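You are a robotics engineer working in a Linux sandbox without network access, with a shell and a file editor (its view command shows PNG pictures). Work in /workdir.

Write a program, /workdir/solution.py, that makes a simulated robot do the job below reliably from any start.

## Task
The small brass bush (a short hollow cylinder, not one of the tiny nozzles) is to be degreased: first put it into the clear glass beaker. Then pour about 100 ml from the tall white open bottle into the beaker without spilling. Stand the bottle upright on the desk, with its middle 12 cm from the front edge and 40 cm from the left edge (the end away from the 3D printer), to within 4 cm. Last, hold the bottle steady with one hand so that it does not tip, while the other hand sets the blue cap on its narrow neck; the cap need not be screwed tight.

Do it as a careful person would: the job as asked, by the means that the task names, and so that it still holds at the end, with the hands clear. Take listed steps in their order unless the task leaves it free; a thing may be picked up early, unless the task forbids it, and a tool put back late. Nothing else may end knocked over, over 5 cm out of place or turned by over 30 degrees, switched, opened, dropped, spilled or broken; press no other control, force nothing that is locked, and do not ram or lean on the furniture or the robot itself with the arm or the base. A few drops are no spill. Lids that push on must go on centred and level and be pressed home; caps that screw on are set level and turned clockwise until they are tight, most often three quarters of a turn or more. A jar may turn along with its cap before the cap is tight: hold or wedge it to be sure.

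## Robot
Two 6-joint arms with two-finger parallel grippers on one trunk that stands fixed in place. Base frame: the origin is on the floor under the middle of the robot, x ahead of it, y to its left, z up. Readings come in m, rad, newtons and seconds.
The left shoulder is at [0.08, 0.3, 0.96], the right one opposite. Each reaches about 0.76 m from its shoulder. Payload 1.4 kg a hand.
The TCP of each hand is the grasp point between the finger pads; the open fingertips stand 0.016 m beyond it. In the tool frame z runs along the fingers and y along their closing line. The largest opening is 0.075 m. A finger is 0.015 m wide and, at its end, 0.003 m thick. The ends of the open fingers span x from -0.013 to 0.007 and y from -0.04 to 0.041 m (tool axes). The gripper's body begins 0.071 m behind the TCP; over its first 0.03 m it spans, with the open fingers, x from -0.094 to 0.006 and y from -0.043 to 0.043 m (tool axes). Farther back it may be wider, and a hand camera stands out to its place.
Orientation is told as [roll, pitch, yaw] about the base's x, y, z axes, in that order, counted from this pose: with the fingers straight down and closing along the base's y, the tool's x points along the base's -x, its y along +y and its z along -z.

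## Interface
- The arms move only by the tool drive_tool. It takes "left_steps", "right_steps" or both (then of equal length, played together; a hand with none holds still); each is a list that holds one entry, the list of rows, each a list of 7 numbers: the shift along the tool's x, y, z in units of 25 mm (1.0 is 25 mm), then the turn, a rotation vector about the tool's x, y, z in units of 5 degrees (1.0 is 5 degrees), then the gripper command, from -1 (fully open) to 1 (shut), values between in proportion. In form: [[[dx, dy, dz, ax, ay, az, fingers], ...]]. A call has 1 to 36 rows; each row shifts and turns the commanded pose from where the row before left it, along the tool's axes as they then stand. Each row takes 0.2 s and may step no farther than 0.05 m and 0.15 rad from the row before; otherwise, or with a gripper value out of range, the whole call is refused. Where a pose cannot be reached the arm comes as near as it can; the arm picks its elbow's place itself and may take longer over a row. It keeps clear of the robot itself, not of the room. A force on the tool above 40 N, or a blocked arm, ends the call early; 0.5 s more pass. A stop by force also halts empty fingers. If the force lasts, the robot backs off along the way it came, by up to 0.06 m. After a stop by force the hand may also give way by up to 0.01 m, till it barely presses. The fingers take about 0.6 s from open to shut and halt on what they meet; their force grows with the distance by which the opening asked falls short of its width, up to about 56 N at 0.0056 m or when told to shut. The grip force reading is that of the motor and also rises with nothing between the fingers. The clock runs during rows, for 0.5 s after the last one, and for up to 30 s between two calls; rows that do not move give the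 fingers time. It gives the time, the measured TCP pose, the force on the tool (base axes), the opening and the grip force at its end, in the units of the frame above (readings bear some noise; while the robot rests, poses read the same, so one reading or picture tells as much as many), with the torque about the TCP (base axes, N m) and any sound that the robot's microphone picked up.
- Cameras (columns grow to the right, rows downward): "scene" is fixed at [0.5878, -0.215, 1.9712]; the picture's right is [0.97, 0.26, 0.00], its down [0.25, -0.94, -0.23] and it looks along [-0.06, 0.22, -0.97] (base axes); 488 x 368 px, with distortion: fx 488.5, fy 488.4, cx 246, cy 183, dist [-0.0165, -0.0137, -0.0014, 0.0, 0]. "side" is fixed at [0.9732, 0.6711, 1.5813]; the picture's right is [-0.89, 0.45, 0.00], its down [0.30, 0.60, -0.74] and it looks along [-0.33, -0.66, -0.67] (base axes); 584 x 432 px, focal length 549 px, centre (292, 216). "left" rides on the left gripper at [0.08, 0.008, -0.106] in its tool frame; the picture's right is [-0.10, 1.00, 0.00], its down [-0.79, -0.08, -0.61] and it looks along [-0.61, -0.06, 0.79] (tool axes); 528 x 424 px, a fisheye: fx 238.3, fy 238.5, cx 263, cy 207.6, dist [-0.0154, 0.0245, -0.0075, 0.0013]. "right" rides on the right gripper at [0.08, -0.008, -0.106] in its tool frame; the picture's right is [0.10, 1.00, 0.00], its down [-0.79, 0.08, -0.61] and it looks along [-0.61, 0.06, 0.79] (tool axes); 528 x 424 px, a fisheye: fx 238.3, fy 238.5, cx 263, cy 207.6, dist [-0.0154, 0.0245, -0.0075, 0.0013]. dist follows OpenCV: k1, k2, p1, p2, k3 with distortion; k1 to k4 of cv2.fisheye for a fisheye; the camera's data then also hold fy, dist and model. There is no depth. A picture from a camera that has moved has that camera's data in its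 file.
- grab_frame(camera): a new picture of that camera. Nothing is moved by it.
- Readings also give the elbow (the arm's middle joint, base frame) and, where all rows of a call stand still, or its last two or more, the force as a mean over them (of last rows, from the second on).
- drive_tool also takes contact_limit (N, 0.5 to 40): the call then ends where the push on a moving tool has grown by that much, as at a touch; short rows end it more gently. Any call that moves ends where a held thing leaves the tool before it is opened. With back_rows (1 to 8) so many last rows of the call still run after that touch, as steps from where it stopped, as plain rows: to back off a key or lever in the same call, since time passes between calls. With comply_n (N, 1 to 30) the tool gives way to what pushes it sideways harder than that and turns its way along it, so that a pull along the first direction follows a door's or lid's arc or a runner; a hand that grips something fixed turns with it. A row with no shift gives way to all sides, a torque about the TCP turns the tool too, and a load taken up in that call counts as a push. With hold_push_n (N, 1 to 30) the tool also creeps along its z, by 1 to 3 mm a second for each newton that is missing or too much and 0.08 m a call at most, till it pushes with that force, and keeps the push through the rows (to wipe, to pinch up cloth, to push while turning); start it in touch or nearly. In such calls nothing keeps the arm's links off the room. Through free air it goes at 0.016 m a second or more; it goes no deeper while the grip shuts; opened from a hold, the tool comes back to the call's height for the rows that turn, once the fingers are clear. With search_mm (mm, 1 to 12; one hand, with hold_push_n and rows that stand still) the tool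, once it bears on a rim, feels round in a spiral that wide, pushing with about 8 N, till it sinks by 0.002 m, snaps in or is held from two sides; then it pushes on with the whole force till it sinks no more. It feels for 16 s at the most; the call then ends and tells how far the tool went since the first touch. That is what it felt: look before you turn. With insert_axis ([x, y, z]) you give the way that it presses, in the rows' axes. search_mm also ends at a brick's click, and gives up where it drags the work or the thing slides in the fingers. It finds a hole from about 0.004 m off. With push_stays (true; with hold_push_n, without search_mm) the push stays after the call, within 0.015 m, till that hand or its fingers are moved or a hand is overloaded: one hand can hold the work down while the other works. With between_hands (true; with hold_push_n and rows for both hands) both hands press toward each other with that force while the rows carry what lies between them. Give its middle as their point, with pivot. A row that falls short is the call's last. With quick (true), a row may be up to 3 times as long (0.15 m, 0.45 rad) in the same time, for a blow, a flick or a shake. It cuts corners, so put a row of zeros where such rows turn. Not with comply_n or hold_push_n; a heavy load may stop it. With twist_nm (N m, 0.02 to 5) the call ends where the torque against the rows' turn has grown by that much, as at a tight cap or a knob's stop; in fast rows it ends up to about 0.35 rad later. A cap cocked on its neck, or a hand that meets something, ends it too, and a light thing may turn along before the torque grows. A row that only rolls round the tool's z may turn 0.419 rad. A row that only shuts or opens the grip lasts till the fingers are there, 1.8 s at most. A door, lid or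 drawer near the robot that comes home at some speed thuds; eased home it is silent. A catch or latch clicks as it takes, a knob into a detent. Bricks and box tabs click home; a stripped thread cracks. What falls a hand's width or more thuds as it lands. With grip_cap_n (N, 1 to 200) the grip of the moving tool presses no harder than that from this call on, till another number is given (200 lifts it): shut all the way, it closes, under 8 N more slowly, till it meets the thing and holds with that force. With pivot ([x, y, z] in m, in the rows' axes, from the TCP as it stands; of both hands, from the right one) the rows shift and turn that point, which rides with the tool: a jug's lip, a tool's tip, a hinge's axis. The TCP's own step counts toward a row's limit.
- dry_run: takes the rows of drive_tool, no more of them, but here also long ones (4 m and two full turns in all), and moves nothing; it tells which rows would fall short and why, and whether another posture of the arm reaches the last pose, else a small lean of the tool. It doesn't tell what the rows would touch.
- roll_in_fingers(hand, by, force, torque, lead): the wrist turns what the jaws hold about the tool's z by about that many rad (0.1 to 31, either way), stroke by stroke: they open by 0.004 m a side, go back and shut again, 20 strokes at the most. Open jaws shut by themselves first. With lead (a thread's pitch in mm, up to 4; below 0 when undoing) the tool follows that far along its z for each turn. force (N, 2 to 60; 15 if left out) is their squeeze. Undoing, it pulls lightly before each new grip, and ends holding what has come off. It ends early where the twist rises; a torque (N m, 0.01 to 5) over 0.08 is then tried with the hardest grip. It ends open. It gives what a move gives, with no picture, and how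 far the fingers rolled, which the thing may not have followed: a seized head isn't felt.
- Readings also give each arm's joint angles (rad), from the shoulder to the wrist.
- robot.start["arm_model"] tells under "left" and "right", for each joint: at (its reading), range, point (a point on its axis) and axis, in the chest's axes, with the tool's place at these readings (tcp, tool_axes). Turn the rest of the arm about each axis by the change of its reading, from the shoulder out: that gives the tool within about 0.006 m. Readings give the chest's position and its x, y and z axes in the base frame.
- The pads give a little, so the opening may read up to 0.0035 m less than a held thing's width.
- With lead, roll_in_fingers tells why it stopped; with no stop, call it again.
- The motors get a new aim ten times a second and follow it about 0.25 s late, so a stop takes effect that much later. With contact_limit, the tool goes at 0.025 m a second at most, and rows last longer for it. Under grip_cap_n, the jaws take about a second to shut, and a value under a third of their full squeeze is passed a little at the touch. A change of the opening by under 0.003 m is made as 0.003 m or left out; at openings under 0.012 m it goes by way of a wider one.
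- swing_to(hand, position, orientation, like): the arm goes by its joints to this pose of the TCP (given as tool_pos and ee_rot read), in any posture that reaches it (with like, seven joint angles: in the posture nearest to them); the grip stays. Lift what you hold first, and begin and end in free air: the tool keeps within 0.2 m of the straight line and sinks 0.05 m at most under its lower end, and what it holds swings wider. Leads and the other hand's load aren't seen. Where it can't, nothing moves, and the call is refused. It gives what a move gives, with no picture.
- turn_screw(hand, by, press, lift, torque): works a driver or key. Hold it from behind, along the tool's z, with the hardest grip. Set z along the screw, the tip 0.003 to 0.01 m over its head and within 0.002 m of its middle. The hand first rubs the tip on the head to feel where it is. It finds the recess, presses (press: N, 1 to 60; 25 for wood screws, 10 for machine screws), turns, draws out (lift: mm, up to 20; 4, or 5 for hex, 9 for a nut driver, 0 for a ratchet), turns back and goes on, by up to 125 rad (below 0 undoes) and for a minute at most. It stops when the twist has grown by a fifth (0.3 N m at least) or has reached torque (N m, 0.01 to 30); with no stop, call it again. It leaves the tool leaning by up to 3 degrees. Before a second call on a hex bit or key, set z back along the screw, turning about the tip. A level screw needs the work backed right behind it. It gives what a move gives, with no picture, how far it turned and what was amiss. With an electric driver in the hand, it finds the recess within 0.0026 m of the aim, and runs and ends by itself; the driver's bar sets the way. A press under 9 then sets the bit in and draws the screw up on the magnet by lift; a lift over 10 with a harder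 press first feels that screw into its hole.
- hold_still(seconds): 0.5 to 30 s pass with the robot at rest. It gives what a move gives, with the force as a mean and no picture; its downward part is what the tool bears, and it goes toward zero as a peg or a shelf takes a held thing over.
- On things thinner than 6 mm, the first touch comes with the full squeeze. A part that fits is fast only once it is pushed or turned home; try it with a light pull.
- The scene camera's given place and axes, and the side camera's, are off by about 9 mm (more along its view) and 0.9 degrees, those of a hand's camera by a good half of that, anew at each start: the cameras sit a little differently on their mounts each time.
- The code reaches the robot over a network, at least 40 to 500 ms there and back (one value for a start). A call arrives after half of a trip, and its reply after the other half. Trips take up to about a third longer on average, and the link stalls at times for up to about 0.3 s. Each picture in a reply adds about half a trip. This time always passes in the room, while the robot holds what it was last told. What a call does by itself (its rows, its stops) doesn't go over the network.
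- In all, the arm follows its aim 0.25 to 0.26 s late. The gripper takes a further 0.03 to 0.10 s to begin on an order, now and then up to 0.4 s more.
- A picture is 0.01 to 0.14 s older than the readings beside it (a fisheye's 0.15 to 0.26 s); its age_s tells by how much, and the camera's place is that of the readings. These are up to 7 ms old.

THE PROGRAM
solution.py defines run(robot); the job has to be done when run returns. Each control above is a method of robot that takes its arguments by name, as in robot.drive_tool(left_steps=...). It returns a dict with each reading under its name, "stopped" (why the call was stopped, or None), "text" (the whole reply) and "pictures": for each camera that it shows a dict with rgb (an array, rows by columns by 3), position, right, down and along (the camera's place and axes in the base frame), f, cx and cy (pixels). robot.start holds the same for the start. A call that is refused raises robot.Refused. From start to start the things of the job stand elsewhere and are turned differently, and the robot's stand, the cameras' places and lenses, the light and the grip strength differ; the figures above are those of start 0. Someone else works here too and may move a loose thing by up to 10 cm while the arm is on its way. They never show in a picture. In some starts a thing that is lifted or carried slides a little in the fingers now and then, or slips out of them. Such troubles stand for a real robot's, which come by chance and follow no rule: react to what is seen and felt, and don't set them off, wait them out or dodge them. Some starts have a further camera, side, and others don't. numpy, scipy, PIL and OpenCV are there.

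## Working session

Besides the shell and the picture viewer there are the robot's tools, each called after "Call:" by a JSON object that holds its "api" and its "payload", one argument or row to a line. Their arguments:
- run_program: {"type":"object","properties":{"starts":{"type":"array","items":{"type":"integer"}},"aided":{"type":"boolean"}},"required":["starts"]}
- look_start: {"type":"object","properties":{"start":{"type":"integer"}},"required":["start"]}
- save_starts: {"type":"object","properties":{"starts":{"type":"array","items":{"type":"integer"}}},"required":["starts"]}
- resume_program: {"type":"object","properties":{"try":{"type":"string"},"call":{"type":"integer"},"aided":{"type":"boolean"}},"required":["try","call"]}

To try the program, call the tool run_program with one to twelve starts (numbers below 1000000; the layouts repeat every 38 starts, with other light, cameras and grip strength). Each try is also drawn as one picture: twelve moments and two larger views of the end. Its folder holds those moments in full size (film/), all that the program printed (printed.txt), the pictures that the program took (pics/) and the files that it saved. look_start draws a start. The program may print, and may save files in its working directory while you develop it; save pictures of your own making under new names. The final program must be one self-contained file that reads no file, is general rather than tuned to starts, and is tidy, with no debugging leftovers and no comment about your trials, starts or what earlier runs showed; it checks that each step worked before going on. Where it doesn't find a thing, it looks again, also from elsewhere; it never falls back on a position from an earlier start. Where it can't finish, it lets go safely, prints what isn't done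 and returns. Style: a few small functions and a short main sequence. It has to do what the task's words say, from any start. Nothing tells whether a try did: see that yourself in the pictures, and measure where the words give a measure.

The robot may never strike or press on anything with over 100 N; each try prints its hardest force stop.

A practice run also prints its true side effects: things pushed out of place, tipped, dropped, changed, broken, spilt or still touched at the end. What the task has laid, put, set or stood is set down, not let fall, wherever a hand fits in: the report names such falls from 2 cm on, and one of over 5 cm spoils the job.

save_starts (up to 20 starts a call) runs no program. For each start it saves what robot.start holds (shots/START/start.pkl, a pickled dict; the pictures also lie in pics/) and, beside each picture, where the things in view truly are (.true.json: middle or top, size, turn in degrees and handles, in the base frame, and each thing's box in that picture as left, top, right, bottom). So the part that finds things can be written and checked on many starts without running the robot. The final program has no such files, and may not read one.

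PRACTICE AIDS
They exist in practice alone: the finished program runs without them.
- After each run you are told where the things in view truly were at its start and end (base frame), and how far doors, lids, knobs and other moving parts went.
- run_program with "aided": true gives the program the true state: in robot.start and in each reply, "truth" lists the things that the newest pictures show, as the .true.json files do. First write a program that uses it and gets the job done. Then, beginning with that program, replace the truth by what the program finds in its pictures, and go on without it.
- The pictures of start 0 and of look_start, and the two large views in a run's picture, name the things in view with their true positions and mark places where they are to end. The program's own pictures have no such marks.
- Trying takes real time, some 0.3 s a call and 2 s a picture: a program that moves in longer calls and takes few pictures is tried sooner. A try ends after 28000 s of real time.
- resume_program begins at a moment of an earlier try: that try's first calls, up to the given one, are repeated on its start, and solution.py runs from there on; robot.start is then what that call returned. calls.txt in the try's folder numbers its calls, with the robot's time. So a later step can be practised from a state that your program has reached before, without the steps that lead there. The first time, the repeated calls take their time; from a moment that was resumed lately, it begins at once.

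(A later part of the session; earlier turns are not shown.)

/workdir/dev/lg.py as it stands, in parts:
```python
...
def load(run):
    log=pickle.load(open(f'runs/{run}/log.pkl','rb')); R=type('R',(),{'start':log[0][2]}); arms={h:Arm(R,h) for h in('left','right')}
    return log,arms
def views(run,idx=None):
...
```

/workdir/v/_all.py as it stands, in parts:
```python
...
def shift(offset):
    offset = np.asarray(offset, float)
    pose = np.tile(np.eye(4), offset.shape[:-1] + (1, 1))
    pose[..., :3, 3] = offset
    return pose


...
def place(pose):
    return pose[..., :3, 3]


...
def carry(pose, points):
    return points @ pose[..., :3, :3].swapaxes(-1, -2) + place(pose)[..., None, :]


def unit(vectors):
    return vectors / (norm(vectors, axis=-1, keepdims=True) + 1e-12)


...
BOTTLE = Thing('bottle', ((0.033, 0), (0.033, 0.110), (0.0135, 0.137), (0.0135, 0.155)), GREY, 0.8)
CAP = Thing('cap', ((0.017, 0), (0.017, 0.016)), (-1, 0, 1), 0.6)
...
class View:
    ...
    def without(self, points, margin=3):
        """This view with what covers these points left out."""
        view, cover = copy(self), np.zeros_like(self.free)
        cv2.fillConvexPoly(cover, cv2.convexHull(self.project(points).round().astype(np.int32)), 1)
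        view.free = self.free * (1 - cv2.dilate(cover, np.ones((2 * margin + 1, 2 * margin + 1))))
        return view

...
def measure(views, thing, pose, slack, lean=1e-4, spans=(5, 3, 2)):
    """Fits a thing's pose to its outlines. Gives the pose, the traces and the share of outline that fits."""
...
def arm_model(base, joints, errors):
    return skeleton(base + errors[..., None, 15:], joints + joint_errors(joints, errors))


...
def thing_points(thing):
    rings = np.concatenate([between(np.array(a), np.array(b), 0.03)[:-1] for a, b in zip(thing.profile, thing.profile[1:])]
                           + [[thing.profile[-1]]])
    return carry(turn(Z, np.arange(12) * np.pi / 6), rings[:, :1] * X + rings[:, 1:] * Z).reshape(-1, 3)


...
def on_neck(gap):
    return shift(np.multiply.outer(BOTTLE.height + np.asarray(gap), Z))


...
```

```bash
cd /workdir; cat > dev/t15.py <<'E'
from lg import *
R={}
for run in sys.argv[1:]:
    log,arms=load(run); G=[r for n,k,r in log if n=='grab_frame']; n=len(G); hold=None
    for v in views(run,list(range(n-7,n))):
        T={t['name']:t for t in G[v.i]['truth']}
        if 'alcohol bottle cap' not in T or v.opening>.036: continue
        tool=arm_model(v.arm.base,v.joints,v.arm.errors)[1]; c=np.array(T['alcohol bottle cap']['centre']); b=np.array(T['alcohol bottle']['centre'])
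        if hold is None: hold=v.state['hold'][v.arm.name=='right']
        f=unit(tool[:3,2]*[1,1,0]); B=np.array([f,np.cross(Z,f),Z])*1e3; spot=shift(v.state['spots']['bottle'])
        cap=tool@hold; true=c-b-[0,0,.0855]; w=v.without(carry(cap,thing_points(CAP)),2); s='%s %d true %s'%(run[9:],v.i,B@true)
        capm,_,sh=measure([v.without(carry(cap,thing_points(CAP)[1::2]),4)],CAP,cap,.003,.05,spans=(12,8,5,3,2))
        s+=' | capfix %s %.2f'%(B@place(capm-cap),sh)
        s+=' | spot %s'%(B@(place(cap-spot@on_neck(0))-true))
        for slack,lean in (((.005,.005,.005),.01),((.004,.004,.002),.003)):
            p,_,sh=measure([w],BOTTLE,spot,slack,lean,spans=(10,6,3,2)); s+=' | %s %.2f'%(B@(place(cap-p@on_neck(0))-true),sh)
        print(s)
E
python3 dev/t15.py 016_start{1,3,6,9,11,14,26} | sed 's/  */ /g; s/\[ /[/g'
```

```text
1 48 true [5.7 -2.2 24.5] | capfix [1.4 -0.3 -0.1] 0.33 | spot [-5.3 2.3 4.0] | [-1.2 0.5 0.3] 0.73 | [-3.0 0.8 1.4] 0.69
1 49 true [5.7 -2.2 24.5] | capfix [1.3 -0.3 -0.1] 0.33 | spot [-5.3 2.3 4.1] | [-0.9 0.4 0.2] 0.75 | [-2.9 0.7 1.4] 0.69
1 50 true [-0.4 -2.0 12.5] | capfix [-0.0 -0.3 0.5] 0.30 | spot [-6.9 4.2 5.0] | [-2.3 0.2 1.8] 0.67 | [-4.8 0.7 3.1] 0.59
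1 51 true [-0.8 1.2 5.5] | capfix [0.4 -0.0 0.6] 0.26 | spot [-8.1 3.8 4.6] | [-2.4 0.0 1.7] 0.68 | [-4.9 0.5 2.9] 0.53
1 52 true [6.8 5.2 1.5] | capfix [-0.1 0.1 1.1] 0.28 | spot [-9.2 3.6 -2.1] | [3.1 0.7 0.3] 0.63 | [2.2 1.1 0.4] 0.54
3 48 true [3.5 0.8 25.5] | capfix [-1.2 -1.4 0.7] 0.36 | spot [-1.6 -0.1 1.3] | [2.0 1.6 -0.9] 0.57 | [0.9 1.7 -0.3] 0.52
3 49 true [3.5 0.8 25.5] | capfix [-1.3 -1.3 0.7] 0.32 | spot [-1.5 -0.2 1.3] | [1.7 1.4 -0.7] 0.52 | [0.6 1.5 -0.1] 0.50
3 50 true [-0.7 -0.7 12.5] | capfix [0.9 -1.9 0.3] 0.34 | spot [-1.6 0.6 2.2] | [1.1 0.8 -0.5] 0.57 | [0.3 0.9 -0.2] 0.57
3 51 true [0.0 -1.4 5.5] | capfix [0.1 -1.8 0.7] 0.38 | spot [-1.7 2.5 1.6] | [0.9 1.3 -0.3] 0.52 | [0.1 1.4 0.0] 0.52
3 52 true [-1.4 2.8 -7.5] | capfix [0.1 -1.6 2.0] 0.33 | spot [5.8 -2.2 -1.5] | [2.8 0.3 0.6] 0.22 | [2.8 1.2 0.3] 0.14
6 49 true [-0.5 0.9 27.5] | capfix [-0.0 -1.6 0.4] 0.27 | spot [1.2 -2.0 3.0] | [2.4 1.7 -0.1] 0.37 | [-0.7 1.4 2.2] 0.32
6 50 true [-0.5 0.9 28.5] | capfix [0.1 -1.5 0.4] 0.27 | spot [1.1 -2.0 1.9] | [2.9 1.7 -1.3] 0.37 | [-0.5 1.3 1.0] 0.32
6 51 true [-4.0 -3.2 14.5] | capfix [0.2 -1.2 0.5] 0.13 | spot [1.1 -1.6 3.4] | [3.0 1.8 -0.3] 0.35 | [-0.1 1.5 1.5] 0.30
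6 52 true [-3.1 -2.7 4.5] | capfix [0.2 -1.0 0.6] 0.13 | spot [0.8 -1.0 4.3] | [-4.6 0.0 4.3] 0.36 | [-4.5 0.2 4.2] 0.34
6 53 true [12.5 -0.6 3.5] | capfix [0.0 -0.6 0.9] 0.07 | spot [1.0 -3.9 0.9] | [-1.9 -0.7 4.3] 0.23 | [-1.6 -0.5 4.0] 0.22
9 58 true [2.2 -3.5 35.5] | capfix [0.2 -0.4 -0.3] 0.31 | spot [0.8 2.0 -6.3] | [19.4 4.2 -12.3] 0.15 | [3.9 -0.4 -6.8] 0.08
9 59 true [-4.8 -5.1 19.5] | capfix [0.6 5.4 -0.4] 0.30 | spot [6.7 3.0 6.3] | [4.5 -0.5 -1.2] 0.38 | [-0.2 -0.9 0.8] 0.32
9 60 true [-4.3 1.3 8.5] | capfix [0.2 0.7 -4.1] 0.43 | spot [4.7 1.3 8.5] | [4.0 -0.7 3.2] 0.37 | [2.1 -0.4 3.7] 0.39
9 61 true [-0.8 2.1 -0.5] | capfix [0.5 0.6 -4.0] 0.51 | spot [0.1 0.7 6.4] | [1.9 -1.0 4.8] 0.35 | [0.8 -1.1 5.4] 0.35
9 62 true [5.1 6.5 10.5] | capfix [2.5 8.3 -2.5] 0.45 | spot [4.6 -6.3 7.0] | [8.4 0.1 4.3] 0.28 | [8.3 -0.3 4.5] 0.26
11 49 true [3.4 -1.2 32.5] | capfix [-0.6 0.8 -0.1] 0.34 | spot [-2.2 1.9 -0.7] | [5.0 -0.3 -1.8] 0.70 | [4.9 -0.3 -1.6] 0.70
11 50 true [3.4 -1.2 32.5] | capfix [-1.0 0.6 0.0] 0.35 | spot [-2.2 1.9 -0.7] | [5.1 -0.2 -1.9] 0.71 | [4.9 -0.2 -1.7] 0.70
11 51 true [-5.4 0.4 14.5] | capfix [-0.3 0.8 0.1] 0.29 | spot [-2.6 0.8 -0.5] | [5.7 -0.3 -1.3] 0.76 | [5.5 -0.2 -1.1] 0.76
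11 52 true [-5.1 -0.6 7.5] | capfix [-0.6 1.1 0.9] 0.25 | spot [-2.8 0.7 -1.1] | [5.1 -0.6 -1.7] 0.71 | [4.8 -0.6 -1.5] 0.70
11 53 true [-1.2 0.7 -9.5] | capfix [0.2 0.1 1.5] 0.25 | spot [-1.2 1.3 -0.7] | [6.0 -0.6 -1.5] 0.61 | [5.6 -0.1 -1.4] 0.60
14 49 true [-1.3 -0.5 28.5] | capfix [-0.0 0.2 0.2] 0.23 | spot [0.3 0.6 1.4] | [2.9 -0.0 -1.2] 0.69 | [2.2 0.2 -0.7] 0.69
14 50 true [-1.3 -0.5 28.5] | capfix [0.2 0.0 0.2] 0.26 | spot [0.4 0.6 1.4] | [3.1 -0.1 -1.2] 0.69 | [2.4 0.1 -0.8] 0.69
14 51 true [-2.8 -4.3 17.5] | capfix [0.3 0.4 0.2] 0.24 | spot [0.1 3.8 2.3] | [3.4 0.3 -0.9] 0.70 | [2.6 0.5 -0.5] 0.71
14 52 true [-3.7 1.5 5.5] | capfix [-0.9 -0.6 1.0] 0.30 | spot [0.1 2.9 1.4] | [3.3 -0.5 -1.0] 0.61 | [2.3 -0.2 -0.6] 0.62
14 53 true [0.0 0.0 -9.5] | capfix [-0.1 0.8 3.6] 0.24 | spot [-0.5 5.0 -2.2] | [5.1 -0.2 -0.5] 0.56 | [5.2 -0.3 -0.5] 0.56
26 47 true [4.8 1.5 30.5] | capfix [0.2 -1.1 0.3] 0.22 | spot [-3.7 -2.4 1.2] | [-0.2 1.3 -1.8] 0.71 | [-2.9 1.5 0.3] 0.65
26 48 true [5.7 1.8 30.5] | capfix [0.1 -1.0 0.3] 0.22 | spot [-4.7 -2.8 1.1] | [-1.1 0.9 -1.8] 0.69 | [-3.8 1.2 0.2] 0.65
26 49 true [0.9 -2.9 13.5] | capfix [0.8 -1.6 0.5] 0.26 | spot [-5.5 -1.4 2.2] | [-0.3 0.5 -1.1] 0.64 | [-2.8 0.6 0.7] 0.57
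26 50 true [-1.0 -0.3 7.5] | capfix [0.9 -1.1 0.8] 0.23 | spot [-5.7 -1.4 1.5] | [-0.3 0.8 -1.4] 0.66 | [-2.9 1.0 0.1] 0.54
26 51 true [-1.8 -2.2 -9.5] | capfix [1.2 -1.1 1.9] 0.25 | spot [-6.2 0.3 -0.7] | [3.6 3.1 -2.4] 0.54 | [1.5 2.7 -1.5] 0.42
```

```bash
cd /workdir; grep -H -e "MOVE" -e MISSED -e seek -e stopped runs/01[2346]*/dbg.txt | sed 's/runs.//; s/.dbg.txt//' | cut -c1-130; grep -H "hold \[" runs/01[46]*/dbg.txt | sed 's/runs.//; s/.dbg.txt//; s/  */ /g' | awk -F: '{a[$1]=a[$1] $2} END{for(k in a) print k a[k]}' | sort | sed 's/ hold//g'
```

```text
012_start1:  [call 65 stopped: stopped in row 3 (left hand): the force on the tool passed its limit at 40 N (the readings are from
012_start13:  [call 69 stopped: stopped in row 5 (left hand): the arm was blocked (hand on something outside); the commanded pose 
012_start13:  [call 72 stopped: stopped in row 2 (left hand): the arm was blocked (hand on something outside); the commanded pose 
013_start13:  [call 57 stopped: stopped in row 2 (left hand): the force on the tool passed its limit at 40 N (the readings are fro
014_start1:  MOVED brass bush [0.013 0.084 0.003]
014_start1:  [call 179 stopped: stopped in row 6 (right hand): the force on the tool passed its limit at 40 N (the readings are fr
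014_start2:  MOVED beaker [-0.031 0.047 -0.003]
014_start8:  MOVED beaker [0.044 0.067 0.002]
016_start11:  [call 257 stopped: stopped in row 5 (right hand): it sank and bears again, or is held from two sides; the commanded 
016_start9:  MISSED
016_start9:  TRUE MOVE beaker [-35 11 0] [0.534 0.1 0.797] 0
016_start9:  MISSED
016_start9:  MOVED beaker [-0.032 0.01 -0.004]
016_start9:  [call 346 stopped: stopped in row 5 (left hand): the arm was blocked (hand on the other arm); the commanded pose is n
016_start9:  TRUE MOVE bottle [1 -8 1] [0.576 -0.101 0.829] 3
016_start9:  TRUE MOVE cap [-569 -284 -212] [0.576 -0.313 0.017] 90
014_start1 [-1.6 1.8 -1.5] [0.5 0 -0] 0.81 [0.4 -0.6 1.4] [-0.2 0.2 0] 0.6 [0 0.1 0.4] [-0.1 0 -0] 0.6 [-0.5 -0.3 -0.5] [-0 -0.1 -0] 0.62 [-0.4 0.1 0.1] [0.2 -0.2 0] 0.67 [0.3 0.3 -0.2] [-0.1 0.1 0] 0.64 [-0.6 0.7 0.3] [-0 0.1 0] 0.59 [0.5 0.2 0.5] [-0.3 0.1 -0] 0.52 [1.9 -2.5 0.3] [0.3 -1.9 0] 0.55 [1.7 -0.6 -0.8] [0.3 0.3 0] 0.59 [-0.7 -0.4 1.4] [1 -0.6 -0] 0.55 [0.1 0.4 0.3] [1.1 -0.5 0] 0.52 [-10.8 -0.7 -2.4] [-0.2 2.3 -0] 0.69 [-1.4 -3.6 -1.8] [1.2 1.6 0] 0.34 [3.1 -10 -7.4] [6.6 8.5 -0] 0.36 [0.5 -5.5 -0.7] [3 3 0] 0.45 [0.3 -1.9 -0.4] [0.3 -0.7 -0] 0.45
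014_start2 [1.1 2.8 1] [-1 1.6 0] 0.68 [-1.2 0.3 -2.4] [0 -0.1 -0] 0.67 [0.3 -0.9 0.4] [0.1 -0.1 -0] 0.65 [0.5 1 -0.3] [-0.3 0.4 0] 0.67 [0.1 0.3 0.4] [0.3 0.1 0] 0.71 [0.2 0.6 0] [0.2 0.1 -0] 0.69 [0.6 0.3 0.1] [0.1 0.2 -0] 0.73 [1 0.6 0] [0.1 0.6 0] 0.83 [0.3 0.4 0.2] [0.1 0.2 0] 0.79 [-0.1 0.2 -0.3] [0 -0.1 -0] 0.76 [-0.2 0 0.4] [0 -0.2 0] 0.73 [-0.1 -0.2 0.1] [-0.3 -0.1 0] 0.7 [-3.3 0.3 -0.9] [-1 -1.7 -0] 0.84 [-2.4 -0 -0.5] [-1.9 2 0] 0.57 [-0.2 0.2 -0.3] [0.2 0.2 -0] 0.56 [0.8 0.2 0.3] [-0.2 0.1 0] 0.57 [-2.4 -0.8 0.1] [0.2 0.7 0] 0.55
014_start4 [-2.4 -2 -2.5] [-1.5 -3 0] 0.7 [0.5 0.1 -0.8] [0.6 -0.7 0] 0.56 [4.1 -0.2 -0.7] [0.8 0.8 -0] 0.58 [0.1 -1.5 0.6] [0.1 -0.7 0] 0.52 [-3.8 -0.2 0.2] [-0.6 -0.2 0] 0.67 [-2.1 1.2 1.1] [-0.6 -0.3 0] 0.63 [-1.2 0.5 0.9] [-0 -0.3 0] 0.63 [-2.2 0.7 -0.2] [-0.6 0.5 -0] 0.55 [-0.6 -0.9 1.7] [0.6 -1.7 -0] 0.52 [3.2 0.8 -0.8] [1.3 1.5 -0] 0.46 [-3.9 -6.9 2.7] [-0.9 -0.4 -0] 0.37 [0.3 -0.4 -0.6] [-0.4 -1 -0] 0.38 [-3.1 -14 -1.2] [0 -9.4 -0] 0.23 [-1.6 -0.4 -3] [-1 -2.2 0] 0.39 [0.4 -0.9 0.5] [0.5 -0.7 -0] 0.4 [-0.2 1.2 0.7] [-1.4 -0.3 -0] 0.39 [-0.4 3.7 2.1] [-1.7 -0.9 -0] 0.41
014_start8 [-3.8 -0.6 2] [-2.7 -1 -0] 0.75 [1.7 -0.3 5.3] [-0.1 -2.1 0] 0.68 [0.7 -0.7 1.3] [0 -0.4 -0] 0.69 [0.6 -0.4 0.1] [0 -0.3 0] 0.77 [-0.5 -0 0.2] [-0.3 -0.1 0] 0.71 [0.1 0.5 0.8] [-0.2 -0.2 -0] 0.64 [-0.2 0.2 -0.1] [0 0.1 -0] 0.63 [-0.2 -0.1 0.6] [-0.2 -0.1 -0] 0.72 [9 5.7 4.9] [3.2 -3.3 0] 0.55 [-7.7 -6.3 -4.2] [-3.6 2.8 0] 0.59 [-0.7 0.1 1.1] [0.1 0.2 -0] 0.59 [-1.1 0.9 1.6] [-0.7 -0.1 -0] 0.53 [-1.9 2 0.6] [-0 0.2 0] 0.46 [-1.1 0.9 -0.1] [-2.6 1.5 -0] 0.47 [2.4 6.6 -12.5] [3.7 -1.7 -0] 0.86
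016_start1 [1.2 -0.5 -0.1] [0.3 -0.8 -1.3] 0.32 [-0.6 0.4 -1.8] [-0.4 -0.5 1.3] 0.47 [-0.3 0.2 0.1] [-0 -0.2 0] 0.47 [-0.7 -1.3 0.8] [0.3 -1.7 -0.2] 0.33
016_start11 [-3.1 -1.5 -1.5] [0.4 -2.6 -0.8] 0.36 [-0.8 0.1 0.2] [0.1 -0.4 -0.1] 0.45 [0.5 0.1 -0.1] [-0 -0.1 0.1] 0.4 [0.7 1.6 -0.3] [-1.3 1.3 1.2] 0.34
016_start14 [0.3 1.2 -3.5] [-0.1 -0.8 0.3] 0.48 [-1.2 -0 0.3] [0 -1 -0] 0.48 [0.1 -0.1 0.9] [0.1 -0.6 -0.5] 0.4 [0.1 -0.1 -0.1] [-2.4 0.3 2.2] 0.24
016_start26 [0.1 -0.7 -1.5] [0.2 0.9 -0.4] 0.36 [-1.2 -0.2 -0.3] [-0.3 -2 0.7] 0.45 [-1.2 0.7 1.1] [-0.3 -2.4 0.6] 0.45 [0.1 -2.1 -0.1] [-0 0.1 0] 0.22
016_start3 [0.2 -0.1 -1.8] [-0 -1 0.2] 0.48 [-0.6 -0.3 0.2] [-0.1 -1.7 0.5] 0.45 [-0.3 0.4 -0.1] [0.1 0.3 -0.4] 0.46 [0.9 -0.9 -1.1] [-0.1 0.1 0] 0.36
016_start6 [3.5 0.3 -1.6] [0.1 -0.6 -0.7] 0.35 [0.1 0.2 -0.2] [-0 0 0.2] 0.34 [-0.2 -0 0.1] [-0 -0 0.1] 0.38 [-0.7 -2 -0.5] [-0.2 0.4 0.2] 0.27
016_start9 [-0.1 -0.4 -0.3] [0 -2.4 -0.1] 0.35 [0.4 -0.3 -1.8] [-0.1 0 0.4] 0.46 [-0.6 0.6 0.8] [0.1 -1.4 -0.3] 0.43 [0.3 -0.5 0.4] [0.1 -0.5 -0.2] 0.25
```

```bash
cd /workdir && wc -l dev/src/* && cat dev/mk.sh dev/x4.py
```

```text
  117 dev/src/10_geom.py
  329 dev/src/20_see.py
  150 dev/src/25_arm.py
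  121 dev/src/28_plan.py
  231 dev/src/30_scene.py
  137 dev/src/40_steps.py
  221 dev/src/50_bottle.py
   77 dev/src/60_cap.py
 1383 total
#!/bin/sh
cd /workdir; cat dev/src/*.py ${1:+dev/$1.py} dev/rec.py > solution.py; python3 -m py_compile solution.py


def run(robot):
    scene = Scene([Arm(robot, 'left'), Arm(robot, 'right')])
    try:
        survey(scene)
        DBG(scene.corner, [len(a.tips) for a in scene.arms])
        drop_bush(scene)
        arm = pick_up(scene, BOTTLE, lambda: plan_bottle(scene), 40)
        pour(scene, arm)
        scene.park(scene.partner(arm))
        hold_aside(scene, arm)
        capper = pick_up(scene, CAP, lambda: plan_cap(scene, scene.partner(arm)), 22)
        scene.park(capper)
        stand_bottle(scene, arm)
        set_cap(scene, capper)
    except Trouble as t:
        print('TROUBLE', t); DBG('TROUBLE', t)
    except Exception:
        import traceback; DBG(traceback.format_exc()); print('CRASH')
```

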